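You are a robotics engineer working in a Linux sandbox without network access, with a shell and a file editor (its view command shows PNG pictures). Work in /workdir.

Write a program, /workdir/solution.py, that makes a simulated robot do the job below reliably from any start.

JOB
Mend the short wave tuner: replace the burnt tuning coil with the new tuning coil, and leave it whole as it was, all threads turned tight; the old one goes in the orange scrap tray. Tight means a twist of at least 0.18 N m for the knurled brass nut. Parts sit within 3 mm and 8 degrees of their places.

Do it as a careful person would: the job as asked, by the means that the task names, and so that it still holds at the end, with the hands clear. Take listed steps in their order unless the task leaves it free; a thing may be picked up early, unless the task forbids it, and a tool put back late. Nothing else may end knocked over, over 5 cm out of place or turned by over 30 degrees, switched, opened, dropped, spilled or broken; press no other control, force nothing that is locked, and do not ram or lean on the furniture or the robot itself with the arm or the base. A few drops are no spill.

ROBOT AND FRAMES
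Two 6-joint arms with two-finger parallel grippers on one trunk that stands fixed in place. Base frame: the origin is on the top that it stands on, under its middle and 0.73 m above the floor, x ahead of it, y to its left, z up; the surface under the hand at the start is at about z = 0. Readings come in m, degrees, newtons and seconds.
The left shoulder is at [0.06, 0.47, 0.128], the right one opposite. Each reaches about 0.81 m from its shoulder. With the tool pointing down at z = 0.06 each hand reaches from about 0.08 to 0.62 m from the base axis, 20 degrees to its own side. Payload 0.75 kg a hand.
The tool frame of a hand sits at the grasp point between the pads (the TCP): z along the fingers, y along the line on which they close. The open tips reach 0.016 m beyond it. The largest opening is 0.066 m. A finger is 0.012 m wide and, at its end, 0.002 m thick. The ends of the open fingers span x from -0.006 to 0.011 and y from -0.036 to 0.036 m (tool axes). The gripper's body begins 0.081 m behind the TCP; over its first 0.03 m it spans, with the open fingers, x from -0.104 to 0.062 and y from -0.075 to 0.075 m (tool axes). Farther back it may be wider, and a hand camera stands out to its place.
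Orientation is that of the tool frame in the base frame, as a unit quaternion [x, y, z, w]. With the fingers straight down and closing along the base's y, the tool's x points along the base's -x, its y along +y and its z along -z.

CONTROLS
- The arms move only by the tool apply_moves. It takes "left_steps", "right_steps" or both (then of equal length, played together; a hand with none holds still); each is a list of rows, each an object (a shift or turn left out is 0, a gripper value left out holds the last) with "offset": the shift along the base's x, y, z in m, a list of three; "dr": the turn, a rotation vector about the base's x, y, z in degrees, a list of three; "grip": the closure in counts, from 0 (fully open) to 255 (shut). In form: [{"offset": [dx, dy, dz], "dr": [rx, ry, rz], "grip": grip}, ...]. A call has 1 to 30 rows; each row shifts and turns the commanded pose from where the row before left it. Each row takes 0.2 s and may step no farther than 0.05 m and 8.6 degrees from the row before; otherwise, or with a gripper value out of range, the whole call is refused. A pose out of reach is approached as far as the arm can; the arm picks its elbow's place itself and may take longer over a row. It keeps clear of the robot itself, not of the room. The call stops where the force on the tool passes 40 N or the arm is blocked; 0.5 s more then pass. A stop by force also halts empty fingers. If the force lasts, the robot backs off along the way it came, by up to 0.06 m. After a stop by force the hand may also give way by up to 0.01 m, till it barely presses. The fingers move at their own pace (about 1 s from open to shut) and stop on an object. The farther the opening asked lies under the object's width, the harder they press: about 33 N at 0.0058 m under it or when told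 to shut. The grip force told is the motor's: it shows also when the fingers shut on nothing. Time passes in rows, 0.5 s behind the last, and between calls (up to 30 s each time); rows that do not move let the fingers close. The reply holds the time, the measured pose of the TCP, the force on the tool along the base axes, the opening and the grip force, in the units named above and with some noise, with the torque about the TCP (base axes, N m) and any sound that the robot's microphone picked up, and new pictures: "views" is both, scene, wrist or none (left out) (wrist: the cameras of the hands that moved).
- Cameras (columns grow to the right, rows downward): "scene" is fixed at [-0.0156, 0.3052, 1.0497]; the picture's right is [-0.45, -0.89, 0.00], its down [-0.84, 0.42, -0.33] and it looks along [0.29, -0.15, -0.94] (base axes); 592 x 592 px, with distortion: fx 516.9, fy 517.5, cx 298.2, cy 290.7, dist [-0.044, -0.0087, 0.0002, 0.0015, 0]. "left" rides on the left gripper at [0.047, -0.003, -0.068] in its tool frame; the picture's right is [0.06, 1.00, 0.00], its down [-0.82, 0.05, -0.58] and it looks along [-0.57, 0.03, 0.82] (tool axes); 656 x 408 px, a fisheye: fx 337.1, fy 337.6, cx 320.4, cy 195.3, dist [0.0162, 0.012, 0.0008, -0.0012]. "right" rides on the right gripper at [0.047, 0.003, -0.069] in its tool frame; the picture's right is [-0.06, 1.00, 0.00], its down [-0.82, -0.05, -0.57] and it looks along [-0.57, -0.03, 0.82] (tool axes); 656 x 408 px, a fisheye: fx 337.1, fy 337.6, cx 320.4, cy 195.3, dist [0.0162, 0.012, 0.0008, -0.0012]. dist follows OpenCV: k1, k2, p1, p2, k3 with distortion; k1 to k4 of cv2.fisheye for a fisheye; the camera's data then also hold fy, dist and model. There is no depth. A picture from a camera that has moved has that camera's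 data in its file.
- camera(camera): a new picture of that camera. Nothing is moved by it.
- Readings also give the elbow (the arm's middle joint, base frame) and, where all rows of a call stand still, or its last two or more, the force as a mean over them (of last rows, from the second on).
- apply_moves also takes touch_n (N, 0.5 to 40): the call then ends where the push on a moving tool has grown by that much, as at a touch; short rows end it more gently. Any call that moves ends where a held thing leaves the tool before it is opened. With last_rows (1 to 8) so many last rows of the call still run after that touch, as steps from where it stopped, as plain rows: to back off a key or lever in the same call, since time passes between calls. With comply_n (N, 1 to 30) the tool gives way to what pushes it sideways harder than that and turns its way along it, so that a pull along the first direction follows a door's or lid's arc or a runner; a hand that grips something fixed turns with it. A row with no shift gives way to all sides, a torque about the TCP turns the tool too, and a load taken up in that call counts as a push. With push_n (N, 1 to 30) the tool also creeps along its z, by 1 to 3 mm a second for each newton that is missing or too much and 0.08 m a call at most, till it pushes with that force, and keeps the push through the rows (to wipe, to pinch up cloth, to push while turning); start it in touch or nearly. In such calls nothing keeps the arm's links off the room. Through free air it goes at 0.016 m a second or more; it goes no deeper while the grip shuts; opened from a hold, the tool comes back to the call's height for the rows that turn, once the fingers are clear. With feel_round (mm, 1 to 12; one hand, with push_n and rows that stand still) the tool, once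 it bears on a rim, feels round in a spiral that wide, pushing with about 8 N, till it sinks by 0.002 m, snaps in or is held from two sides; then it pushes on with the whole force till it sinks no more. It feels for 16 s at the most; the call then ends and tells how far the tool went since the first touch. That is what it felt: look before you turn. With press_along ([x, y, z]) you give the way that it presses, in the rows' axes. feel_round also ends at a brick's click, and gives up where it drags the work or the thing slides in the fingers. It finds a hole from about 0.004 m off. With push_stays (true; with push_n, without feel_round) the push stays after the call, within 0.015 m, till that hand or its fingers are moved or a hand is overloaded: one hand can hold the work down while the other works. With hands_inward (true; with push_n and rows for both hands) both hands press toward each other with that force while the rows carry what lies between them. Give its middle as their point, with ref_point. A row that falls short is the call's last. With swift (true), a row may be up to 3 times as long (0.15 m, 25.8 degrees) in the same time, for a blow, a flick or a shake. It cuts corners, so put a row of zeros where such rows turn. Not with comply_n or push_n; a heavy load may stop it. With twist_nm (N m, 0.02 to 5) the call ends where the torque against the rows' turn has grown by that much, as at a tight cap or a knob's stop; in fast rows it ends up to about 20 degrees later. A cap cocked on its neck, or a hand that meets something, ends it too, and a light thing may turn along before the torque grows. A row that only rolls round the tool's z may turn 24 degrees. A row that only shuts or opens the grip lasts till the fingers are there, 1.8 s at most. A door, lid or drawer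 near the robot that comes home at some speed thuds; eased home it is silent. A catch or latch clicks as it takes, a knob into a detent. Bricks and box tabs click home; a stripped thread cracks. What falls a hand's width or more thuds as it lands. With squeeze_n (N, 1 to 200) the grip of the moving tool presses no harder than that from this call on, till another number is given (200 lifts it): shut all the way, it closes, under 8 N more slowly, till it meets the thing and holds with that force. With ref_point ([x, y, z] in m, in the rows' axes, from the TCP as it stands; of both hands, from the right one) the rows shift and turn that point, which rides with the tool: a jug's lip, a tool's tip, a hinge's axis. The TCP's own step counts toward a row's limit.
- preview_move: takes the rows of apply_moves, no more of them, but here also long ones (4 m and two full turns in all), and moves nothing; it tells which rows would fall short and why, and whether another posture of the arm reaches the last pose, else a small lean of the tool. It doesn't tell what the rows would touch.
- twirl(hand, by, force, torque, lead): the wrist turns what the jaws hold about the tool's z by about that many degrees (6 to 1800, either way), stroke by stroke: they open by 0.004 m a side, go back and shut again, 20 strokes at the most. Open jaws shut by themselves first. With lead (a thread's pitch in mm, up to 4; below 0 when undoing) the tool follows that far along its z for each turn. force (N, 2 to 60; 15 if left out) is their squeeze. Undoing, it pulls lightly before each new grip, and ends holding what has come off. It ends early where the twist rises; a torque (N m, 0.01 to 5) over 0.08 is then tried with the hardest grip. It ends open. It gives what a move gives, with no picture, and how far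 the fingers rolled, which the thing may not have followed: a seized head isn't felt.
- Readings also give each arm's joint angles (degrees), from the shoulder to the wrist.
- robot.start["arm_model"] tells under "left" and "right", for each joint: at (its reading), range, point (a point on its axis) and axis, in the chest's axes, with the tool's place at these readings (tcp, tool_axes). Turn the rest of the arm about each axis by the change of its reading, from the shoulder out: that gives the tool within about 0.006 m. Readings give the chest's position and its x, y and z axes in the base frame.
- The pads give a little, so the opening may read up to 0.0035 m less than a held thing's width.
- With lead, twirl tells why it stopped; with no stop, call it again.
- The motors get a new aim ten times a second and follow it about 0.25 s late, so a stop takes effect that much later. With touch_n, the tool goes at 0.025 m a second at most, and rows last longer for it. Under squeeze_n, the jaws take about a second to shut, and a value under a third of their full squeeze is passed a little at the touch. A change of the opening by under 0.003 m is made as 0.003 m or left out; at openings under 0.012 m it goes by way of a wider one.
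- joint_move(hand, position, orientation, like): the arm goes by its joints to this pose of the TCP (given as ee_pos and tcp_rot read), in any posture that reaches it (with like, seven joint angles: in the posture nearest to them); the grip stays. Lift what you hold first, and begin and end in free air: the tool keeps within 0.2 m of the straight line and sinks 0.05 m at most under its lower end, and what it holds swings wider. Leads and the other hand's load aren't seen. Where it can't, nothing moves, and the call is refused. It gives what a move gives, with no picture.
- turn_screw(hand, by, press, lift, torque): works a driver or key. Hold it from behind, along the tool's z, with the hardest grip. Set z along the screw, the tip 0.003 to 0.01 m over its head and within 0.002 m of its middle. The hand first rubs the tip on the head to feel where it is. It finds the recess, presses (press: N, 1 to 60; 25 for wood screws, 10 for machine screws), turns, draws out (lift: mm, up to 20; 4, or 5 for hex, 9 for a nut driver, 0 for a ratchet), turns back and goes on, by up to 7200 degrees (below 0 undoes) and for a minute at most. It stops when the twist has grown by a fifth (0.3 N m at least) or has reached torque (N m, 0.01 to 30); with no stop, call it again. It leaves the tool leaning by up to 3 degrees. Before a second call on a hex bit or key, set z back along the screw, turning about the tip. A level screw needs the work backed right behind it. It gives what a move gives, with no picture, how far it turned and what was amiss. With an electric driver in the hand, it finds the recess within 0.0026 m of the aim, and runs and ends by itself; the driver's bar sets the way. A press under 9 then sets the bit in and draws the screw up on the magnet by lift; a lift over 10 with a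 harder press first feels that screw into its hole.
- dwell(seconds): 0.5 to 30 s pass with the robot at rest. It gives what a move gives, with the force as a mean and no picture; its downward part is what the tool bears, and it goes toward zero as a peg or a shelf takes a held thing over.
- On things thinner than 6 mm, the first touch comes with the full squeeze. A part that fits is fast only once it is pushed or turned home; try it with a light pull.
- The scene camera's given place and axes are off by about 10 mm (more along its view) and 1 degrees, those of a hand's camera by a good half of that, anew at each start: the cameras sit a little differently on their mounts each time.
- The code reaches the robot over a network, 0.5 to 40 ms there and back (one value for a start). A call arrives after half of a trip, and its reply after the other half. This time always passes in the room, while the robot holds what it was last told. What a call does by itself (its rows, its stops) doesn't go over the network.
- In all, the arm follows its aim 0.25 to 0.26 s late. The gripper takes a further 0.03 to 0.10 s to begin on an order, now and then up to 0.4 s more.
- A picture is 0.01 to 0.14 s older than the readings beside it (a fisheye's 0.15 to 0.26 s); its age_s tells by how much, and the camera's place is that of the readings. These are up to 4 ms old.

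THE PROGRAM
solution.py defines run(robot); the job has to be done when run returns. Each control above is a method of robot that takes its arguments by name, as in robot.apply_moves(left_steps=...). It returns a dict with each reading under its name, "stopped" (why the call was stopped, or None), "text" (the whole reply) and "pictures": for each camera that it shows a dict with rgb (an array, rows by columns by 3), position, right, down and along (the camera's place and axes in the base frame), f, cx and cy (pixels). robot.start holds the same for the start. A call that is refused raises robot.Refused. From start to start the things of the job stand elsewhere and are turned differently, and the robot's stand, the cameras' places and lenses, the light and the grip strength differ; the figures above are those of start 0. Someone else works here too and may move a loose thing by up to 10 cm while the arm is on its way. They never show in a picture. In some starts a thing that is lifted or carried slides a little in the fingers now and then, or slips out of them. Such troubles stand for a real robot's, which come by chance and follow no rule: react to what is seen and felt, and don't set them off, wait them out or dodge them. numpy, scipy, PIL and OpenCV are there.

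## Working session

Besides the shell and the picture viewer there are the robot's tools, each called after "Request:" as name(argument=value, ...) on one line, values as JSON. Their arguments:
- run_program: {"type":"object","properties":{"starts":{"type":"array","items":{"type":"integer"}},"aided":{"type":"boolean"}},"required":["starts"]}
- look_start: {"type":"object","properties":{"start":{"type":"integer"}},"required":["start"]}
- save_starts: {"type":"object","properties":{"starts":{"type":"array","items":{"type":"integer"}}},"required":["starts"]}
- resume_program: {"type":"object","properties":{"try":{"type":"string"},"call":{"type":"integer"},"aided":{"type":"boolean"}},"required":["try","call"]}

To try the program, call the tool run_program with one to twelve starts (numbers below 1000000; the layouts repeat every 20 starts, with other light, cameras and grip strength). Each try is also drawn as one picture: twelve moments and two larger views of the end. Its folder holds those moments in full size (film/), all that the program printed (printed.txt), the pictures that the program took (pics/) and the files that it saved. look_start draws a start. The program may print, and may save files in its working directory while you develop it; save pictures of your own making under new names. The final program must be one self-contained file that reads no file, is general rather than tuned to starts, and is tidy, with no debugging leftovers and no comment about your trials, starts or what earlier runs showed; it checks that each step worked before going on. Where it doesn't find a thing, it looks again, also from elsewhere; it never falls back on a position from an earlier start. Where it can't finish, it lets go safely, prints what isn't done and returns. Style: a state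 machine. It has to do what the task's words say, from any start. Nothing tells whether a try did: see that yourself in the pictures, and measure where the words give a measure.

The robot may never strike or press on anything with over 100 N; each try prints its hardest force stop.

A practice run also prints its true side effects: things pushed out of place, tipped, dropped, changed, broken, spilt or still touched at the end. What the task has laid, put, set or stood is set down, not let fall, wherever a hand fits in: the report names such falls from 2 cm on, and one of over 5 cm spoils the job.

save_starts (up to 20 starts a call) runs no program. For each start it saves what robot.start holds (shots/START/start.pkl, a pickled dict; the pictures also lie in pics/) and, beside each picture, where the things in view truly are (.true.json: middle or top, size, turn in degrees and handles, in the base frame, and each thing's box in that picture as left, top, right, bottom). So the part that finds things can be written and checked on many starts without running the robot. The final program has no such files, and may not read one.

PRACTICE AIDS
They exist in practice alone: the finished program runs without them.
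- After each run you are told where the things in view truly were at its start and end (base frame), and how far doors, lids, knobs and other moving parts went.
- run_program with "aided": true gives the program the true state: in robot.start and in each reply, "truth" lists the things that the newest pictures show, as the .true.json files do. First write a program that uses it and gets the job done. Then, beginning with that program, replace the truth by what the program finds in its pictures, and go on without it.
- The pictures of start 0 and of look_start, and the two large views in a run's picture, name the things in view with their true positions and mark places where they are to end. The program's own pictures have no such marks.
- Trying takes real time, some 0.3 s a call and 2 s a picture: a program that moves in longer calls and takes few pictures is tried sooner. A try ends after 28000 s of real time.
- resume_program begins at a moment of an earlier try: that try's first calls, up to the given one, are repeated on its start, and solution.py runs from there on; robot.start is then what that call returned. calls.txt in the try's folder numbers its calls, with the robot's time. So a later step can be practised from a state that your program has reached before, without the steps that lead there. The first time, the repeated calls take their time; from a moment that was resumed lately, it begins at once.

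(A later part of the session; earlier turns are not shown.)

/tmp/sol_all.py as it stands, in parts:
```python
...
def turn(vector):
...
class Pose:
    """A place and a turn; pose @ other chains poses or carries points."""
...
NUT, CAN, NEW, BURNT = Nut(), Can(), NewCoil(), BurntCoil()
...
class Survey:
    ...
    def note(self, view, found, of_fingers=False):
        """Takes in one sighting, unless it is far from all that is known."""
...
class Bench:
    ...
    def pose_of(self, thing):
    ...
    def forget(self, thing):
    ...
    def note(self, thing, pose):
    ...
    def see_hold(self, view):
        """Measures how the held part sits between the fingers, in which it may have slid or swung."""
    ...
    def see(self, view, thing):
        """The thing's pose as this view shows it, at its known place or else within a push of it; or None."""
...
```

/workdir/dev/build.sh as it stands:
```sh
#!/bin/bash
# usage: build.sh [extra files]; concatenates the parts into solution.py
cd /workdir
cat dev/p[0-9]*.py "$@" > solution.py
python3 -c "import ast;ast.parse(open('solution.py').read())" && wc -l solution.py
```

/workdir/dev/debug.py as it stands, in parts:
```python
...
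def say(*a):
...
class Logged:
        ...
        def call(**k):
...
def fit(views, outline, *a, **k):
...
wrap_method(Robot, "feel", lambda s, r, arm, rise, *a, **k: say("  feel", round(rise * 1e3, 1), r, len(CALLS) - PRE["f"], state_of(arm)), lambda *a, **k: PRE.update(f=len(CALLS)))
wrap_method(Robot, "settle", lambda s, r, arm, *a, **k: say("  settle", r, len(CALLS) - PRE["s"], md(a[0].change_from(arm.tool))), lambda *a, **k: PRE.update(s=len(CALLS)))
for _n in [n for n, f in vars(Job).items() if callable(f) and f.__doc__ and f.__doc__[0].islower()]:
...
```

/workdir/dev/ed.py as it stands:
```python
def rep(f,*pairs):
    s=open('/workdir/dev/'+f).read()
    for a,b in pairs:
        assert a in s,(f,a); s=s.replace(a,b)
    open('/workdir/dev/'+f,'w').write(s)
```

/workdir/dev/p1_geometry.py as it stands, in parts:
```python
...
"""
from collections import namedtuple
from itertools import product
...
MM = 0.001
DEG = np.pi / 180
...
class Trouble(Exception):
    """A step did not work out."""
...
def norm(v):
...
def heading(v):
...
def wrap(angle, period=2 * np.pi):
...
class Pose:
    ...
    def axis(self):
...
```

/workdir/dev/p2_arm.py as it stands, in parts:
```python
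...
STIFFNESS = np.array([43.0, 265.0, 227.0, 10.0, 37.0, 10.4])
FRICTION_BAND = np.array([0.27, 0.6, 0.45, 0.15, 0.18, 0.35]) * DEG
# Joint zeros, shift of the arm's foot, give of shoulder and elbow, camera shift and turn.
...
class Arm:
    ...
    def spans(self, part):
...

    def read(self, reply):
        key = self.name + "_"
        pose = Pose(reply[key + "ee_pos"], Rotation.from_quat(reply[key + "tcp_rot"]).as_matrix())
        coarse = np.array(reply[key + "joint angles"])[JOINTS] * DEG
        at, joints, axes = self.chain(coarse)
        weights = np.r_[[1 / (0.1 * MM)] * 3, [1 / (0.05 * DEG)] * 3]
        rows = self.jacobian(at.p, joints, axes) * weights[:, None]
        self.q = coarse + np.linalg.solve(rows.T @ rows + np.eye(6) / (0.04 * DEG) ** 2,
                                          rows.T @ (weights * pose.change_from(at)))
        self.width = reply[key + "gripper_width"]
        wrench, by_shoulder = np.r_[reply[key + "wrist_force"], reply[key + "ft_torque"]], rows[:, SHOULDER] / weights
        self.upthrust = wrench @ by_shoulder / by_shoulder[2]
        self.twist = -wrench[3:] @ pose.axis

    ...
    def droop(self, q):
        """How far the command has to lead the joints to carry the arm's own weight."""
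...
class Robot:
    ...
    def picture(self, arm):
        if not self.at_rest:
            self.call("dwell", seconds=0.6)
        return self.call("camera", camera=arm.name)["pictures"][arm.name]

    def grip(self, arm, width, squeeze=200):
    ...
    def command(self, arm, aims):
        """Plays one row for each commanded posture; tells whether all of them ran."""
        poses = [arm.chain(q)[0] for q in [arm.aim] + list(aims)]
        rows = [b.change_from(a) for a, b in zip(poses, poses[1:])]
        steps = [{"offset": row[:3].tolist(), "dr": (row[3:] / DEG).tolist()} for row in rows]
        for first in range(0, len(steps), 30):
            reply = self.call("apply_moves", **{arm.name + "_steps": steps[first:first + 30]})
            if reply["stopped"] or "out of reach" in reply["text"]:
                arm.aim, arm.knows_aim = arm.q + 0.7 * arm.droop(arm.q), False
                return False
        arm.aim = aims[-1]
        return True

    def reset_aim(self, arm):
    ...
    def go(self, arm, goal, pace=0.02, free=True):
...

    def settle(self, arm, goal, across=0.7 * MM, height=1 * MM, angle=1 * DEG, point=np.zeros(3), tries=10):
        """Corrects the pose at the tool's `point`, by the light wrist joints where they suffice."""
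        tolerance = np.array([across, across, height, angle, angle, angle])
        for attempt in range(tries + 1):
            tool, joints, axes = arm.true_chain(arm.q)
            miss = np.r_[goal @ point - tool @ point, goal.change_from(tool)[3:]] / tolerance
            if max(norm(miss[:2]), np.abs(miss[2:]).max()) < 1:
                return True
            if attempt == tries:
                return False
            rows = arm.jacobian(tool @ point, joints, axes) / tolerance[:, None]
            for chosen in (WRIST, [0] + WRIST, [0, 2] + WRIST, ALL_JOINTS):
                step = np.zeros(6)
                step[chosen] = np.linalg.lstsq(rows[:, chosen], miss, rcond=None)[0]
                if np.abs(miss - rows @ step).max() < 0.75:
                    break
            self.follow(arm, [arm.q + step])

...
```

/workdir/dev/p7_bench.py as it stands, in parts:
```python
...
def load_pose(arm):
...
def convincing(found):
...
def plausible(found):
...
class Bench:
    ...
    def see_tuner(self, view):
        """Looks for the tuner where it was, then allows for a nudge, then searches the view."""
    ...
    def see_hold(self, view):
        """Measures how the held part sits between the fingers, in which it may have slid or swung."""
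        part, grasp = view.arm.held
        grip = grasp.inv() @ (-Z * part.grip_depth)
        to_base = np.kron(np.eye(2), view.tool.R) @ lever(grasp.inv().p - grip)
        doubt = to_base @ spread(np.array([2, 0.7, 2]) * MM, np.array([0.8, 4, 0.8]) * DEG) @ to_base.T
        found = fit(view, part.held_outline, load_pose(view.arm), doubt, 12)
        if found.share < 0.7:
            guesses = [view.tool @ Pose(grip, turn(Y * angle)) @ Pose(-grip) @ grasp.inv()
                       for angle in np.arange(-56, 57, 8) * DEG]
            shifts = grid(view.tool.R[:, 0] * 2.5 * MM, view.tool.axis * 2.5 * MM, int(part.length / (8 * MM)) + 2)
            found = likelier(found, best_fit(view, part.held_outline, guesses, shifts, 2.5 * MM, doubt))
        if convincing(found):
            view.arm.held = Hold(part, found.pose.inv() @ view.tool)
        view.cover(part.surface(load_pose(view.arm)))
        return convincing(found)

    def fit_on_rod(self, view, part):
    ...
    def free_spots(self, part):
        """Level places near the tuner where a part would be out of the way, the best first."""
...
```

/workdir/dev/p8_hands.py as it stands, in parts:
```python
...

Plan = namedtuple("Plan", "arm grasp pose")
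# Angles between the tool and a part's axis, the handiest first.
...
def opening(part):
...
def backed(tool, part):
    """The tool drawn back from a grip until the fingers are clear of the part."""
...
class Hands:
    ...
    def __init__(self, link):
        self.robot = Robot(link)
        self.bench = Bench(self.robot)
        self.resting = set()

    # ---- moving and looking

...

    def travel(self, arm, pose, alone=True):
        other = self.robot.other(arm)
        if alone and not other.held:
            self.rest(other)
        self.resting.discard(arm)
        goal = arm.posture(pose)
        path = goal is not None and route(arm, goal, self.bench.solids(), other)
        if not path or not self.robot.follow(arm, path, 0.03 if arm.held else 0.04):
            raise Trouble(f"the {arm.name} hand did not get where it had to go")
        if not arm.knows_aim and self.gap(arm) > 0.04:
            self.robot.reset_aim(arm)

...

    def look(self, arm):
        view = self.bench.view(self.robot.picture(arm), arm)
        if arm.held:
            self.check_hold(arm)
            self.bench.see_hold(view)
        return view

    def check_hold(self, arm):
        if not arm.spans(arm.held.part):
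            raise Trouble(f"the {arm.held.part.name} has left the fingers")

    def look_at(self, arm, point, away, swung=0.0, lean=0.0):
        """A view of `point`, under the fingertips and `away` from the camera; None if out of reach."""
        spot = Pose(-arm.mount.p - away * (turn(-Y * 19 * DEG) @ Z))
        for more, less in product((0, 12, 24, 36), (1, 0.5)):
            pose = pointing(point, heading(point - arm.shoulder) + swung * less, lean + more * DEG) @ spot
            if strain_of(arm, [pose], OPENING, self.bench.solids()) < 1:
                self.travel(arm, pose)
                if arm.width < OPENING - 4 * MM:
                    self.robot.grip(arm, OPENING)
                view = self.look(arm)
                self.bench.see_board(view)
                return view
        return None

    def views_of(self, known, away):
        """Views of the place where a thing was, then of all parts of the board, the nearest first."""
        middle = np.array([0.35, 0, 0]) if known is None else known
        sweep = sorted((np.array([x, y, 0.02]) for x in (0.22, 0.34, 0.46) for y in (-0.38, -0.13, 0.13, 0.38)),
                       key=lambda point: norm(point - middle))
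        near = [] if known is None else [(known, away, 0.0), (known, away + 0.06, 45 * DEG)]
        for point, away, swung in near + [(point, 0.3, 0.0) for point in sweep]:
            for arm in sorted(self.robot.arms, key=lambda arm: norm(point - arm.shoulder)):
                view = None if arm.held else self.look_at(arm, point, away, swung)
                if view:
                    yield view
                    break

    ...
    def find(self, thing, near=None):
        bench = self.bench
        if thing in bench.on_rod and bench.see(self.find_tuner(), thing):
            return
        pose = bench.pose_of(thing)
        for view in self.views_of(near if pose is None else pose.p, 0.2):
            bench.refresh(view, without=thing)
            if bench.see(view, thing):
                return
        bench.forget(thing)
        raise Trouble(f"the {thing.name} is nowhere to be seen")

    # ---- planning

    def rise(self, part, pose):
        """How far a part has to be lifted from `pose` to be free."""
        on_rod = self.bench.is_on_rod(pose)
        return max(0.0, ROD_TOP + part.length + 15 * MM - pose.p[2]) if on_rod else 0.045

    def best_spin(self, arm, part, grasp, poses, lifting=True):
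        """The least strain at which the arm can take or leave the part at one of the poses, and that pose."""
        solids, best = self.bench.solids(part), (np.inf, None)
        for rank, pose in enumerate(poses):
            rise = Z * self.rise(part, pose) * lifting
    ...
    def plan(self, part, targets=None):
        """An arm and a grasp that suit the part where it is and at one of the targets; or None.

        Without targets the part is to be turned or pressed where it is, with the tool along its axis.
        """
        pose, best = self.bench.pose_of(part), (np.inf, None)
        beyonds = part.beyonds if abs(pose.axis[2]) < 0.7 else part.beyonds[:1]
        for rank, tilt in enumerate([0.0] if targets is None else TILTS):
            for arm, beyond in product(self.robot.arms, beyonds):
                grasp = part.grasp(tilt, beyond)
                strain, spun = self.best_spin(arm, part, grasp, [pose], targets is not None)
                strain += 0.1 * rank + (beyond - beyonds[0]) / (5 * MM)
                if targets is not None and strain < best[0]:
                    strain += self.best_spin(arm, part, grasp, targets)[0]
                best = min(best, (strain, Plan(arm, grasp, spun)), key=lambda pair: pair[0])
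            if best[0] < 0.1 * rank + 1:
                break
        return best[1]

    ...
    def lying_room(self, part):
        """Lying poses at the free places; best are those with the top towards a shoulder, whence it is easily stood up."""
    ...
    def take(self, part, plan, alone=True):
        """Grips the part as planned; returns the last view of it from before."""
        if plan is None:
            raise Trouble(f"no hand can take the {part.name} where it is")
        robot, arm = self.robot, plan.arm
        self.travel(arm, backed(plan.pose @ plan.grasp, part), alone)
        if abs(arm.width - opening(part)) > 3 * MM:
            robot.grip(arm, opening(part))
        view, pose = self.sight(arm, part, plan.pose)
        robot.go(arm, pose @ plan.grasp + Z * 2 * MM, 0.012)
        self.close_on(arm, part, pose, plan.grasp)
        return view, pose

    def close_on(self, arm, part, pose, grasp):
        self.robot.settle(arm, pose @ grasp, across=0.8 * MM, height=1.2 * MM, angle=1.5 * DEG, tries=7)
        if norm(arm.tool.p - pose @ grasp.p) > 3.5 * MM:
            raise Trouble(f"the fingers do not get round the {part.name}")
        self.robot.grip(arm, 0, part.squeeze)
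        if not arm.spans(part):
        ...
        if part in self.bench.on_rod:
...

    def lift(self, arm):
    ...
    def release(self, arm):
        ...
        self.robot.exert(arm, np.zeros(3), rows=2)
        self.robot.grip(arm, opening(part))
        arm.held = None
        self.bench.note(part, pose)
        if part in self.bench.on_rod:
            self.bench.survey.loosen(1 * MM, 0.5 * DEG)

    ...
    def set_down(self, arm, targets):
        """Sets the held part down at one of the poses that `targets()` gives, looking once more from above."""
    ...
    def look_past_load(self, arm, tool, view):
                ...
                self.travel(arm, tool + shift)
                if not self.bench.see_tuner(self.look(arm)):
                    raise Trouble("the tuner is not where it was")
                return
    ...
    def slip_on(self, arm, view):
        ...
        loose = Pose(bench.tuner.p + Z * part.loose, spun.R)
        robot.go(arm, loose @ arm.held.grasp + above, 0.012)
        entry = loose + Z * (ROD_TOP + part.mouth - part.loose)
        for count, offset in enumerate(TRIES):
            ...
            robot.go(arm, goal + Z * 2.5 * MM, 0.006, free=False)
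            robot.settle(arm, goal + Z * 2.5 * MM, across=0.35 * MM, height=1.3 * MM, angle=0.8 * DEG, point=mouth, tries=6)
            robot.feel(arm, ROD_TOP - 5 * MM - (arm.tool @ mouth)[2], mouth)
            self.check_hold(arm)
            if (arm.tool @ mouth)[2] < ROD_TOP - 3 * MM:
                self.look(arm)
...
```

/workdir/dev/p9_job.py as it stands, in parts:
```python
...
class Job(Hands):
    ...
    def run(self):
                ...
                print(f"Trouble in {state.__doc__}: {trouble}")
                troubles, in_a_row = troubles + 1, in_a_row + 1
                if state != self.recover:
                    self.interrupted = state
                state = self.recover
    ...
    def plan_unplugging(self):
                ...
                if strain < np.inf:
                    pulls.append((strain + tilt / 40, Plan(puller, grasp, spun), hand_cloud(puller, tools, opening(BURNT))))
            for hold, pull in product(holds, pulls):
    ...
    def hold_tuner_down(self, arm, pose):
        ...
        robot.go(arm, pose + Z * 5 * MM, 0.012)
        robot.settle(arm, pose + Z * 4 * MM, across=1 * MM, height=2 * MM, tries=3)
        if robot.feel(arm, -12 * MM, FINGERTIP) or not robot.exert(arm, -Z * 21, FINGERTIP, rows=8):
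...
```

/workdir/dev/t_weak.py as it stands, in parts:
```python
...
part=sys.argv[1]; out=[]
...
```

View /tmp/a.png

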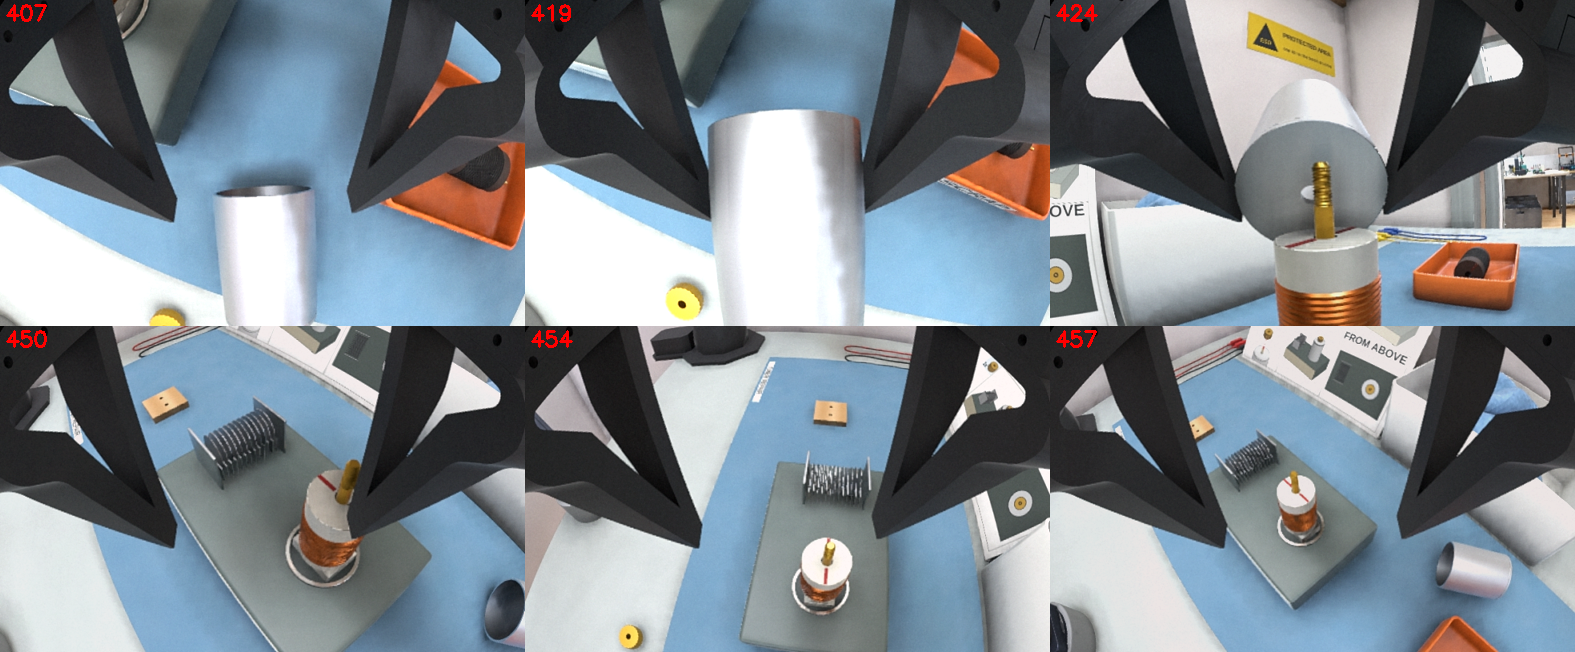

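```bash
cd /workdir/dev; python3 - <<'E'
from ed import rep
rep('p2_arm.py',
("np.array([0.27, 0.6, 0.45, 0.15, 0.18, 0.35])","np.array([0.27, 0.6, 0.39, 0.15, 0.15, 0.35])"),
("""    def read(self, reply):
""","""    def check_hold(self):
        if self.held and not self.spans(self.held.part):
            raise Trouble(f"the {self.held.part.name} has left the fingers")

    def read(self, reply):
"""),
("""        return self.call("camera", camera=arm.name)["pictures"][arm.name]
""","""        arm.check_hold()
        return self.call("camera", camera=arm.name)["pictures"][arm.name]
"""),
("""        for first in range(0, len(steps), 30):
            reply = self.call("apply_moves", **{arm.name + "_steps": steps[first:first + 30]})
            if reply["stopped"] or "out of reach" in reply["text"]:
                arm.aim, arm.knows_aim = arm.q + 0.7 * arm.droop(arm.q), False
                return False
        arm.aim = aims[-1]
        return True
""","""        replies = (self.call("apply_moves", **{arm.name + "_steps": steps[first:first + 30]})
                   for first in range(0, len(steps), 30))
        done = not any(reply["stopped"] or "out of reach" in reply["text"] for reply in replies)
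        arm.aim = aims[-1] if done else arm.q + 0.7 * arm.droop(arm.q)
        arm.knows_aim &= done
        arm.check_hold()
        return done
"""),
("""    def settle(self, arm, goal, across=0.7 * MM, height=1 * MM, angle=1 * DEG, point=np.zeros(3), tries=10):
        \"\"\"Corrects the pose at the tool's `point`, by the light wrist joints where they suffice.\"\"\"
        tolerance = np.array([across, across, height, angle, angle, angle])
        for attempt in range(tries + 1):
""","""    def settle(self, arm, goal, across, height, angle, point=np.zeros(3)):
        \"\"\"Corrects the pose at the tool's `point`, by the light wrist joints where they suffice.

        The joints stick and slip, so the tolerances are widened as the attempts go on.
        \"\"\"
        tolerance = np.array([across, across, height, angle, angle, angle])
        for leeway in np.r_[np.ones(3), np.linspace(1, 3, 10)]:
"""),
("""            if max(norm(miss[:2]), np.abs(miss[2:]).max()) < 1:
                return True
            if attempt == tries:
                return False
""","""            if max(norm(miss[:2]), np.abs(miss[2:]).max()) < leeway:
                return
"""))
rep('p8_hands.py',
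("""        self.resting = set()
""","""        self.resting = set()
        self.attempt, self.setbacks = None, Counter()
"""),
("""        if arm.held:
            self.check_hold(arm)
            self.bench.see_hold(view)
        return view

    def check_hold(self, arm):
        if not arm.spans(arm.held.part):
            raise Trouble(f"the {arm.held.part.name} has left the fingers")
""","""        if arm.held:
            self.bench.see_hold(view)
        return view

    def check_load(self, arm):
        if not self.bench.see_hold(self.bench.view(self.robot.picture(arm), arm)):
            raise Trouble(f"the {arm.held.part.name} does not hang as it should")
"""),
("""            if bench.see(view, thing):
                return
        bench.forget(thing)
        raise Trouble(f"the {thing.name} is nowhere to be seen")
""","""            if bench.see(view, thing):
                return self.look_at_end(thing)
        bench.forget(thing)
        raise Trouble(f"the {thing.name} is nowhere to be seen")

    def look_at_end(self, thing):
        \"\"\"Looks along a can or a nut that lies on its side, whose two ends look alike from above.\"\"\"
        pose = self.bench.pose_of(thing)
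        if thing in (CAN, NUT) and abs(pose.axis[2]) < 0.7:
            middle = thing.middle(pose)
            for arm in self.nearest_arms(middle):
                swung = np.clip(wrap(heading(pose.axis) - heading(middle - arm.shoulder), np.pi), -55 * DEG, 55 * DEG)
                view = self.look_at(arm, middle, 0.18, swung, 24 * DEG)
                if view and self.bench.see(view, thing):
                    return
"""),
("""            for arm in sorted(self.robot.arms, key=lambda arm: norm(point - arm.shoulder)):
                view = None if arm.held else self.look_at(arm, point, away, swung)
""","""            for arm in self.nearest_arms(point):
                view = self.look_at(arm, point, away, swung)
"""),
("""    def travel(self, arm, pose, alone=True):
""","""    def nearest_arms(self, point):
        return sorted((arm for arm in self.robot.arms if not arm.held), key=lambda arm: norm(point - arm.shoulder))

    def travel(self, arm, pose, alone=True):
"""),
("""                strain += 0.1 * rank + (beyond - beyonds[0]) / (5 * MM)
""","""                strain += 0.1 * rank + (beyond - beyonds[0]) / (5 * MM) + max(0, self.setbacks[part, arm, tilt] - 1)
"""),
("Plan(arm, grasp, spun))","Plan(arm, tilt, grasp, spun))"),
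('"arm grasp pose"','"arm tilt grasp pose"'),
("""        robot, arm = self.robot, plan.arm
        self.travel(arm, backed(plan.pose""","""        robot, arm, self.attempt = self.robot, plan.arm, (part, plan.arm, plan.tilt)
        self.travel(arm, backed(plan.pose"""),
(", angle=1.5 * DEG, tries=7)",", angle=1.5 * DEG)"),
("""                break
            self.check_hold(arm)
""","""                break
"""),
("""        self.robot.grip(arm, opening(part))
        arm.held = None
        self.bench.note(part, pose)
""","""        self.robot.grip(arm, opening(part))
        arm.held, self.attempt = None, None
        self.bench.note(part, pose)
"""),
("""        robot.go(arm, loose @ arm.held.grasp + above, 0.012)
""","""        robot.go(arm, loose @ arm.held.grasp + above, 0.012)
"""),
("""                self.look(arm)
            goal, mouth""","""                self.check_load(arm)
            goal, mouth"""),
(", point=mouth, tries=6)",", point=mouth)"),
("""            self.check_hold(arm)
            if (arm.tool @ mouth)""","""            if (arm.tool @ mouth)"""),
)
s=open('p9_job.py').read()
import re
s=re.sub(r' *self\.check_hold\(arm\)\n','',s)
s=s.replace("Plan(puller, grasp, spun)","Plan(puller, tilt * DEG, grasp, spun)").replace("across=1 * MM, height=2 * MM, tries=3)","across=1.5 * MM, height=2.5 * MM, angle=1.5 * DEG)")
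s=s.replace("""                troubles, in_a_row = troubles + 1, in_a_row + 1
""","""                troubles, in_a_row = troubles + 1, in_a_row + 1
                self.setbacks[self.attempt] += 1
""")
open('p9_job.py','w').write(s)
rep('p1_geometry.py',("from collections import namedtuple","from collections import Counter, namedtuple"))
rep('debug.py',('say("  settle", r, len','say("  settle", len'))
E
grep -n "check_hold\|settle(" p*.py; grep -n "Plan\|plan\b" t_all.py t_chain.py | head
```

```text
p2_arm.py:49:    def check_hold(self):
p2_arm.py:211:        arm.check_hold()
p2_arm.py:228:        arm.check_hold()
p2_arm.py:265:    def settle(self, arm, goal, across, height, angle, point=np.zeros(3)):
p8_hands.py:204:        self.robot.settle(arm, pose @ grasp, across=0.8 * MM, height=1.2 * MM, angle=1.5 * DEG)
p8_hands.py:312:            robot.settle(arm, goal + Z * 2.5 * MM, across=0.35 * MM, height=1.3 * MM, angle=0.8 * DEG, point=mouth)
p9_job.py:184:        robot.settle(arm, pose + Z * 4 * MM, across=1.5 * MM, height=2.5 * MM, angle=1.5 * DEG)
t_all.py:1:from t_plan import *
t_all.py:5:    p=J.plan(NUT); o+='nut '+show(J,NUT,p,J.standing_room(NUT)); b.note(NUT,J.best_spin(p.arm,NUT,p.grasp,J.standing_room(NUT))[1])
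t_all.py:6:    p=J.plan(CAN,J.standing_room(CAN)); o+=' | can '+show(J,CAN,p,J.standing_room(CAN)); b.note(CAN,J.best_spin(p.arm,CAN,p.grasp,J.standing_room(CAN))[1])
t_all.py:10:    if TRAY in b.places: p=J.plan(BURNT,J.scrap_places()); o+=' | scrap '+show(J,BURNT,p,J.scrap_places())
t_all.py:13:        T=[b.tuner+Z*NEW.loose]; p=J.plan(NEW,T); o+=f' | new h{heading(b.places[NEW].axis)/DEG:.0f} '+show(J,NEW,p,T).split(' q')[0]
t_all.py:14:        if p is None: p=J.plan(NEW,J.lying_room(NEW)); o+=' relay '+show(J,NEW,p,J.lying_room(NEW)).split(' q')[0]
t_all.py:15:    b.forget(NEW); b.on_rod[NEW]=.126; o+=' | plug '+show(J,NEW,J.plan(NEW)); b.on_rod[NEW]=.118
t_all.py:16:    T=[b.tuner+Z*CAN.loose]; o+=' | can '+show(J,CAN,J.plan(CAN,T),T)
t_chain.py:1:from t_plan import *
t_chain.py:6:        b.places[part]=pose; p=J.plan(part,T)
```

```bash
cd /workdir/dev; python3 - <<'E'
from ed import rep
rep('p8_hands.py',
("""    def look(self, arm):
        view = self.bench.view(self.robot.picture(arm), arm)
        if arm.held:
            self.bench.see_hold(view)
        return view

    def check_load(self, arm):
        if not self.bench.see_hold(self.bench.view(self.robot.picture(arm), arm)):
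            raise Trouble(f"the {arm.held.part.name} does not hang as it should")
""","""    def look(self, arm, sure=False):
        \"\"\"A new view; it also shows how a held part hangs, and with `sure` it has to.\"\"\"
        view = self.bench.view(self.robot.picture(arm), arm)
        if arm.held and not self.bench.see_hold(view) and sure:
            raise Trouble(f"the {arm.held.part.name} does not hang as it should")
        return view
"""),
("self.check_load(arm)","self.look(arm, sure=True)"),
("see_tuner(self.look(arm)):","see_tuner(self.look(arm, sure=True)):"))
rep('p7_bench.py',
("        found = fit(view, part.held_outline, load_pose(view.arm), doubt, 12)\n","        found = as_before = fit(view, part.held_outline, load_pose(view.arm), doubt, 12)\n"),
("        return convincing(found)\n","        return convincing(found) or plausible(as_before)\n"))
E
cat > x8.py <<'E'


# ======================= experiment: parts laid down wrongly =======================
_TILTS = TILTS
DONE = set()
def mischief(job, part, stages):
    global TILTS
    b = job.bench
    for stage in stages:
        job.find(part)
        TILTS = np.array([40, -40, 45, -45, 50, -50, 55, -55, 130, -130, 135, -135, 140, -140, 125, -125]) * DEG
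        targets = (lambda: job.lying_room(part)) if stage == "lie" else (lambda: [Pose(s, turn(Y * np.pi)) for s in b.free_spots(part)])
        plan = job.plan(part, targets())
        TILTS = _TILTS
        say("MISCHIEF", part.name, stage)
        job.take(part, plan); job.lift(plan.arm); job.set_down(plan.arm, targets)
        near = part.middle(b.places[part]); b.forget(part); job.find(part, near)
def hook(name, part, stages):
    orig = getattr(Job, name)
    def f(self):
        if name not in DONE:
            DONE.add(name); mischief(self, part, stages)
        return orig(self)
    f.__doc__ = orig.__doc__
    setattr(Job, name, f)
hook("put_on_can", CAN, ["lie", "invert"])
hook("lay_on_nut", NUT, ["lie", "invert"])
E
cd ..; dev/build.sh dev/debug.py dev/x8.py; cd dev; python3 t_all.py 13 17 2>&1 | tail -4
```

```text
2187 solution.py
13 y-0.04 nut r t0 s0.0/0.0 | can r t0 s0.0/0.0 [-0.1  -0.12] | pull l t20 s0.0 hold s0.2 | scrap r t-55 s0.2/0.2 | new h-97 l t-55 s0.2/0.3 b7 | plug r t0 s0.0 | can r t0 s0.0/0.0 t3
17 y-0.09 nut r t0 s0.0/0.0 | can r t0 s0.0/0.0 [-0.1  -0.13] | pull l t28 s0.0 hold s0.2 | scrap r t-55 s0.1/0.2 | new h-18 l t55 s0.0/0.2 b7 | plug r t0 s0.0 | can r t0 s0.0/0.0 t3
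```

Request:
run_program(starts=[13,17], aided=true)

```text
start 13: the program ran to its end; ended at 1051 s after 895 calls; force stops 0; side effects: none; picture: runs/024_start13/film.png
truly, at the start (base frame, m): screening can middle [0.345, -0.04, 0.092], turned -90.0 degrees; new tuning coil middle [0.363, 0.301, 0.026], turned -174.0 degrees; knurled brass nut middle [0.345, -0.04, 0.134], turned -90.0 degrees; orange scrap tray top [0.345, -0.28, 0.014], turned -90.0 degrees; tuner case middle [0.345, 0.0, 0.076], turned -90.0 degrees; orange scrap tray middle [0.345, -0.28, 0.025], turned -90.0 degrees; tuner repair board middle [0.365, 0.0, 0.01], turned -90.0 degrees; tuner leaflet middle [0.645, 0.228, 0.133], turned -90.0 degrees; blue antistatic t-shirt middle [0.635, -0.118, 0.049], its own corners (two of the hem, then the upper outer ends) [[0.543, -0.126, 0.01], [0.645, -0.098, 0.007], [0.554, -0.246, 0.017], [0.567, -0.058, 0.006]], the middle of its top edge [0.743, -0.149, 0.01], 12% lying open; washing basket middle [0.643, -0.14, 0.06], turned -90.0 degrees; yellow measuring lead middle [0.462, -0.472, 0.002]
truly, at the end (base frame, m): screening can middle [0.344, -0.042, 0.092], turned -31.0 degrees; new tuning coil middle [0.344, -0.042, 0.088], turned 90.0 degrees; knurled brass nut middle [0.344, -0.042, 0.134], turned -34.0 degrees; burnt tuning coil middle [0.339, -0.285, 0.03], turned 0.0 degrees; orange scrap tray top [0.345, -0.281, 0.014], turned -90.0 degrees; orange scrap tray middle [0.345, -0.281, 0.025], turned -90.0 degrees; black measuring lead middle [0.461, 0.472, 0.002]; yellow measuring lead middle [0.462, -0.472, 0.002]; red measuring lead middle [0.461, 0.525, 0.002]; blue measuring lead middle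 [0.461, -0.525, 0.002]; black test plug middle [0.592, 0.458, 0.007], turned -90.0 degrees; yellow test plug middle [0.592, -0.458, 0.007], turned -90.0 degrees; black test plug middle [0.592, 0.486, 0.007], turned -90.0 degrees; yellow test plug middle [0.592, -0.486, 0.007], turned -90.0 degrees; red test plug middle [0.592, 0.511, 0.007], turned -90.0 degrees; blue test plug middle [0.592, -0.511, 0.007], turned -90.0 degrees
400 Trouble in putting the can back: no hand can take the can where it is
503 Trouble in putting the nut on the rod: the nut is not where it was
887 The nut took 0.28 N m after 6.0 turns.
895 The tuner is mended.

start 17: the program ran to its end; ended at 1059 s after 709 calls; force stops 0; side effects: none; picture: runs/024_start17/film.png
truly, at the start (base frame, m): screening can middle [0.345, -0.09, 0.092], turned -90.0 degrees; new tuning coil middle [0.292, 0.147, 0.026], turned 180.0 degrees; knurled brass nut middle [0.345, -0.09, 0.134], turned -90.0 degrees; orange scrap tray top [0.345, -0.33, 0.014], turned -90.0 degrees; tuner case middle [0.345, -0.05, 0.076], turned -90.0 degrees; tuner repair board middle [0.365, -0.05, 0.01], turned -90.0 degrees; orange scrap tray middle [0.345, -0.33, 0.025], turned -90.0 degrees; yellow measuring lead middle [0.462, -0.522, 0.002]; tuner leaflet middle [0.645, 0.178, 0.133], turned -90.0 degrees; blue antistatic t-shirt middle [0.635, -0.167, 0.049], its own corners (two of the hem, then the upper outer ends) [[0.543, -0.176, 0.01], [0.645, -0.148, 0.007], [0.554, -0.296, 0.017], [0.567, -0.108, 0.006]], the middle of its top edge [0.743, -0.199, 0.01], 12% lying open; washing basket middle [0.643, -0.19, 0.06], turned -90.0 degrees
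truly, at the end (base frame, m): screening can middle [0.345, -0.091, 0.092], turned -100.0 degrees; new tuning coil middle [0.345, -0.091, 0.088], turned 90.0 degrees; knurled brass nut middle [0.16, -0.302, 0.012], turned 31.0 degrees; burnt tuning coil middle [0.346, -0.335, 0.03], turned 0.0 degrees; orange scrap tray top [0.345, -0.331, 0.014], turned -90.0 degrees; orange scrap tray middle [0.345, -0.331, 0.025], turned -90.0 degrees; black measuring lead middle [0.461, 0.422, 0.002]; red measuring lead middle [0.461, 0.475, 0.002]; yellow measuring lead middle [0.462, -0.522, 0.002]; blue measuring lead middle [0.461, -0.575, 0.002]; black test plug middle [0.592, 0.436, 0.007], turned -90.0 degrees; red test plug middle [0.592, 0.461, 0.007], turned -90.0 degrees; yellow test plug middle [0.592, -0.508, 0.007], turned -90.0 degrees; red test plug middle [0.592, 0.489, 0.007], turned -90.0 degrees; yellow test plug middle [0.592, -0.536, 0.007], turned -90.0 degrees; tuner case middle [0.345, -0.051, 0.076], turned -90.0 degrees
348 Trouble in putting the can back: the can has left the fingers
506 Trouble in putting the nut on the rod: the right hand did not get where it had to go
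516 Trouble in putting the nut on the rod: the right hand did not get where it had to go
525 Trouble in putting the nut on the rod: the right hand did not get where it had to go
535 Trouble in putting the nut on the rod: the right hand did not get where it had to go
545 Trouble in putting the nut on the rod: the right hand did not get where it had to go
554 Trouble in putting the nut on the rod: the right hand did not get where it had to go
563 Trouble in putting the nut on the rod: the right hand did not get where it had to go
591 Trouble in putting the nut on the rod: the fingers do not get round the nut
602 Trouble in putting the nut on the rod: the right hand did not get where it had to go
613 Trouble in putting the nut on the rod: the right hand did not get where it had to go
621 Trouble in putting the nut on the rod: the right hand did not get where it had to go
630 Trouble in putting the nut on the rod: the right hand did not get where it had to go
639 Trouble in putting the nut on the rod: the right hand did not get where it had to go
649 Trouble in putting the nut on the rod: the right hand did not get where it had to go
657 Trouble in putting the nut on the rod: the right hand did not get where it had to go
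667 Trouble in putting the nut on the rod: the right hand did not get where it had to go
676 Trouble in putting the nut on the rod: the right hand did not get where it had to go
684 Trouble in putting the nut on the rod: the right hand did not get where it had to go
694 Trouble in putting the nut on the rod: the right hand did not get where it had to go
705 Trouble in putting the nut on the rod: the right hand did not get where it had to go
709 Not done: putting the nut on the rod, and the steps after it.
```

```bash
cd /workdir; grep -n "MISCHIEF\|PRINT\|plan \|STATE" runs/024_start13/log.txt | cut -d: -f2- | cut -c1-150 | sed -n 1,200p | awk '$1>330'
```

```text
 357 plan can ('left', 40, array([74.3, 42.3, 65. , -0.3, 33.6, -3.2]))
 357 MISCHIEF can lie
 400 plan can None
 400 MISCHIEF can invert
 400 PRINT Trouble in putting the can back: no hand can take the can where it is
 400 STATE recover
 400 STATE put_on_can
 407 plan can ('left', -55, array([ 75.2,   0.7, 137. , -58.9,  28.5,  92.4]))
 492 STATE put_on_can
 499 plan nut ('right', -40, array([ 54.8,  23.5, 110.5,  38. ,  67.9,  48.1]))
 499 MISCHIEF nut lie
 503 PRINT Trouble in putting the nut on the rod: the nut is not where it was
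 503 STATE recover
 503 STATE lay_on_nut
 508 plan nut ('right', 0, array([ 75.2,  13.7, 115.1,  -2.3,  51. ,  76.8]))
 555 STATE lay_on_nut
 559 STATE tighten_nut
 559 plan nut ('right', 0, array([56.8, 33.2, 56. , -0.9, 90.7, -0.3]))
 887 PRINT The nut took 0.28 N m after 6.0 turns.
 890 STATE check_work
 895 PRINT The tuner is mended.
```

```bash
cd /workdir; dev/L 024_start17 300 530 190 | grep -v "view\|exert\|scrap tray\|burnt coil\|stand"
```

```text
 302 STATE lay_on_new_coil
 306   see new coil 84/0.55 [341.7 -90.7 125.5] rod err [-2.3 -1.1 -0.5] tilt 1/0
 306 STATE plug_new_coil
 309   see new coil 88/0.58 [341.5 -91.2 126.1] rod err [-2.7 -1.7  0.1] tilt 1/0
 309 plan new coil ('right', 0, array([54. , 24.3, 78.1, -0.2, 75. ,  7. ]))
 313   see new coil 102/0.68 [341.  -91.2 126.8] rod err [-3.2 -1.5  0.8] tilt 1/0
 315   settle 1 [ 0.3  0.4 -0.4  0.  -0.   0.1]
 316 gripped r w 30.8 up 3.2 tw -0.00 load [ -1.1  -0.7 126.8]
 316   stripe -37.9
 317   roll 52.4 r w 30.8 up 0.4 tw 0.06 load [ -1.2  -1.3 126.1]
 319   hold True 8 70/0.67 change [-0.5  0.  -0.1 -0.2  0.6  0. ] err [-4.2 -1.1  1.2] tilt 1/0
 319   stripe -89.6
 320   roll 0.0 r w 30.8 up 1.1 tw 0.05 load [ -0.5  -1.2 126.2]
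 325   feel -12.0 False 5 r w 30.8 up 5.6 tw 0.08 load [ -0.    0.1 119.9]
 331 !! ['heard: snap']
 338   see nut 62/0.86 [ 156.1 -170.8   13.4]  err [-3.8  2.  -0.1] tilt 2/0
 338   see can 102/0.80 [ 241.  -215.6   82.3]  err [-3.9  0.8  0.3] tilt 1/0
 338 plan can ('right', 40, array([ 69.7,  19.9, 104.4, -22.4,  86.7, 149.5]))
 338 MISCHIEF can lie
 341   see can 94/0.86 [ 240.2 -216.2   82.5]  err [-4.9 -0.1  0.5] tilt 0/0
 343   settle 1 [-0.3  0.5  0.9 -0.3  0.1  0.1]
 344 gripped r w 52.8 up 0.2 tw 0.06 load [-101.1 -127.2   82.5]
 347   feel 7.0 True 3 r w 52.8 up -1.6 tw 0.03 load [-101.3 -126.6   89.1]
 348 !! ['stopped in row 6 (right hand): the held thing left the tool; the commanded pose is now the measured one']
 348 PRINT Trouble in putting the can back: the can has left the fingers
 348 STATE recover
 351   reset aim [-0.5 -0.6  0.1  0.2  0.  -0.5]
 354   see nut 73/1.00 [ 156.3 -170.7   13.4]  err [-3.6  2.1 -0.1] tilt 2/0
 354   see can 101/0.79 [ 238.8 -215.8   83.3]  err [-4.1  0.4  1.3] tilt 0/0
 354 STATE put_on_can
 357   see nut 67/0.93 [ 156.2 -170.5   13.4]  err [-3.7  2.3 -0.1] tilt 2/0
 357   see can 102/0.80 [ 239.1 -216.    82.3]  err [-3.7  0.4  0.3] tilt 1/0
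 357 plan can ('right', 0, array([ 55.4,  -1. , 123.8,  -0.1,  54.2, -21.9]))
 360   see can 98/0.78 [ 238.6 -216.    83.6]  err [-4.4  0.1  1.6] tilt 0/0
 363   settle 2 [ 0.7  0.1  0.7  0.7  0.1 -0.2]
 364 gripped r w 52.4 up 0.1 tw -0.03 load [-103.7 -124.4   83.6]
 369   feel 7.0 True 5 r w 52.4 up -1.0 tw 0.01 load [-102.5 -123.4   91.9]
 372   hold True 3 80/0.85 change [ 0.2 -0.  -0.   0.2  0.1 -0. ] err [-3.9 -0.3  2.4] tilt 0/0
 375   hold True 3 77/0.82 change [ 0.4 -0.  -0.2 -0.1 -0.4 -0. ] err [-3.8 -1.   1.2] tilt 1/1
 379   hold True 3 75/0.81 change [-1.1 -0.1  0.  -0.1  0.1 -0. ] err [-4.5 -2.2  2.3] tilt 1/1
 384   settle 4 [ 0.3 -0.1  0.8  0.4 -0.4 -0.1]
 387   feel -6.7 True 3 r w 51.9 up -0.7 tw 0.01 load [ -0.1   0.2 135.2]
 389   hold True 3 66/0.71 change [-0.1 -0.   0.2  0.  -0.   0. ] err [-4.8 -1.3  1.8] tilt 2/2
 393   feel -7.8 False 3 r w 51.9 up 5.8 tw -0.02 load [  0.1  -0.  129.5]
 393 lowered 1.5 r w 51.9 up 5.8 tw -0.02 load [  0.1  -0.  129.5]
 396 STATE put_on_can
 399   see can 92/0.72 [340.4 -93.1 129. ] rod err [-4.6 -2.1  1. ] tilt 0/0
 402   see nut 58/0.81 [ 156.6 -172.    13.3]  err [-3.4  0.8 -0.2] tilt 1/0
 402 plan nut ('right', -40, array([ 78.4,  32.2,  95.8,  -8.6,  90. , -11.3]))
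 402 MISCHIEF nut lie
 406   see nut 62/0.86 [ 155.9 -174.1   13.2]  err [-4.2 -1.1 -0.3] tilt 1/0
 410   settle 3 [-0.3 -0.5  0.9 -1.   0.1 -0.1]
 411 gripped r w 24.9 up -1.0 tw -0.02 load [-183.9  -81.9   13. ]
 415   feel 7.0 True 4 r w 24.9 up -1.5 tw -0.06 load [-183.7  -77.2   20.8]
 418   hold True 3 47/0.96 change [ 0.2 -0.1 -0.  -0.1  1.  -0.1] err [-5.2 -0.5  0.5] tilt 1/0
 421   hold True 3 52/0.98 change [ 0.5 -0.  -0.8  0.1  0.8  0.1] err [-4.   0.2  2.1] tilt 89/89
 423   feel -8.9 False 1 r w 24.9 up 5.4 tw -0.02 load [-191.6  -82.4   14.7]
 423 lowered 2.1 r w 24.9 up 5.4 tw -0.02 load [-191.6  -82.4   14.7]
 430   see nut 36/0.69 [ 149.5 -172.    14.1]  err [-3.2 -0.4  1.8] tilt 87/90
 433   see nut 72/1.00 [ 149.6 -171.2   12.8]  err [-3.   0.2  0.8] tilt 90/90
 436   see nut 30/0.58 [ 149.3 -171.8   14.3]  err [-3.4 -0.2  2. ] tilt 87/90
 439   see nut 73/1.00 [ 149.9 -171.1   12.9]  err [-2.8  0.2  0.9] tilt 90/90
 439 plan nut ('right', 130, array([  56.1,   24. ,  108.7,   26. ,   76.7, -150.6]))
 439 MISCHIEF nut invert
 444   see nut 102/0.98 [ 148.3 -171.8   14.3]  err [-4.3 -0.4  2.5] tilt 91/90
 446   settle 1 [ 0.2  0.   0.9  0.4  1.  -0.3]
 447 gripped r w 23.6 up -0.1 tw 0.04 load [-192.   -81.6   13.5]
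 451   feel 7.0 True 4 r w 23.6 up -2.4 tw 0.04 load [-190.6  -79.7   20.4]
 454   hold True 8 64/0.73 change [ 2.5 -0.1  4.5  0.  -1.9  0.1] err [-5.3 -0.3  1.7] tilt 90/89
 457   hold True 3 68/0.77 change [-0.7 -0.   1.   0.1 -0.4  0.1] err [-3.7 -1.5  0.2] tilt 179/179
 461   feel -13.5 False 3 r w 23.6 up 8.5 tw 0.04 load [-105.7  -60.4   12.6]
 461 lowered 2.6 r w 23.6 up 8.5 tw 0.04 load [-105.7  -60.4   12.6]
 468   see nut 93/0.89 [ 235.2 -151.3   10.2]  err [-3.8 -0.2 -0.3] tilt 179/180
 468 STATE lay_on_nut
 471   see nut 84/0.81 [ 235.2 -150.9   10.1]  err [-3.8  0.1 -0.4] tilt 180/180
 471 plan nut None
 471 plan nut None
 471 plan nut ('right', 140, array([ 73.5,  35. ,  88.3, -20.4,  89.7, -28.3]))
 475   see nut 77/0.74 [ 234.5 -152.3   11.1]  err [-4.4 -1.2  0.6] tilt 179/180
 480   settle 4 [ 0.5  0.1 -1.2 -0.1  0.  -0.5]
 481 gripped r w 24.5 up 5.9 tw -0.01 load [-103.1  -60.    11. ]
 487   feel 7.0 True 6 r w 24.5 up -2.2 tw 0.06 load [-105.9  -58.5   18.4]
 490   hold True 8 47/0.56 change [-0.3 -0.1 -0.5 -0.1  0.8 -0.1] err [-4.7 -1.6  0.9] tilt 179/180
 493   hold True 3 70/0.83 change [-0.   0.1 -0.7 -0.   0.7 -0. ] err [-6.1 -0.4  1.9] tilt 91/90
 496   feel -9.9 False 2 r w 23.8 up 14.8 tw -0.05 load [-181.8 -217.4   14.1]
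 496 lowered 1.5 r w 23.8 up 14.8 tw -0.05 load [-181.8 -217.4   14.1]
 499 STATE lay_on_nut
 503   see nut 30/0.58 [ 157.3 -307.7   15.3]  err [-5.9 -0.1  2.9] tilt 86/90
 506   see nut 73/1.00 [ 156.9 -306.7   12.7]  err [-6.5  0.9  0.7] tilt 90/90
 506 plan nut ('right', -55, array([  22.9,  -11. ,  157.2,   46.1,   48.2, -135.6]))
 506 PRINT Trouble in putting the nut on the rod: the right hand did not get where it had to go
 506 STATE recover
 508 STATE lay_on_nut
 512   see nut 29/0.56 [ 157.3 -307.5   14.3]  err [-5.9  0.2  2.1] tilt 88/90
 515   see nut 73/1.00 [ 157.  -307.    12.9]  err [-6.4  0.6  0.9] tilt 90/90
 515 plan nut ('right', -62, array([  29.8,  -14.8,  156.7,   39.7,   44.5, -123.2]))
 516 !! ["right hand out of reach, approached as far as the arm can: row 4 (row 4: the arm would meet the robot's body; short by 0.003 m and 0.0 degrees)"]
 516 PRINT Trouble in putting the nut on the rod: the right hand did not get where it had to go
 516 STATE recover
 516 STATE lay_on_nut
 519   reset aim [ 0.3  0.4 -0.5 -0.3 -0.1  0.6]
 521   see nut 36/0.69 [ 152.7 -298.5   14. ]  err [-4.6 -2.4  2. ] tilt 90/90
 524   see nut 73/1.00 [ 156.9 -307.    12.9]  err [-6.5  0.6  1. ] tilt 91/90
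 524 plan nut ('right', -62, array([  29. ,  -14.5,  156.8,   40.5,   44.9, -124.4]))
 525 !! ["right hand out of reach, approached as far as the arm can: row 3 (row 3: the arm would meet the robot's body; short by 0.007 m and 1.0 degrees)"]
 525 PRINT Trouble in putting the nut on the rod: the right hand did not get where it had to go
 525 STATE recover
 527 STATE lay_on_nut
 530   reset aim [ 0.1  0.2 -0.4 -0.  -0.   0.2]
```

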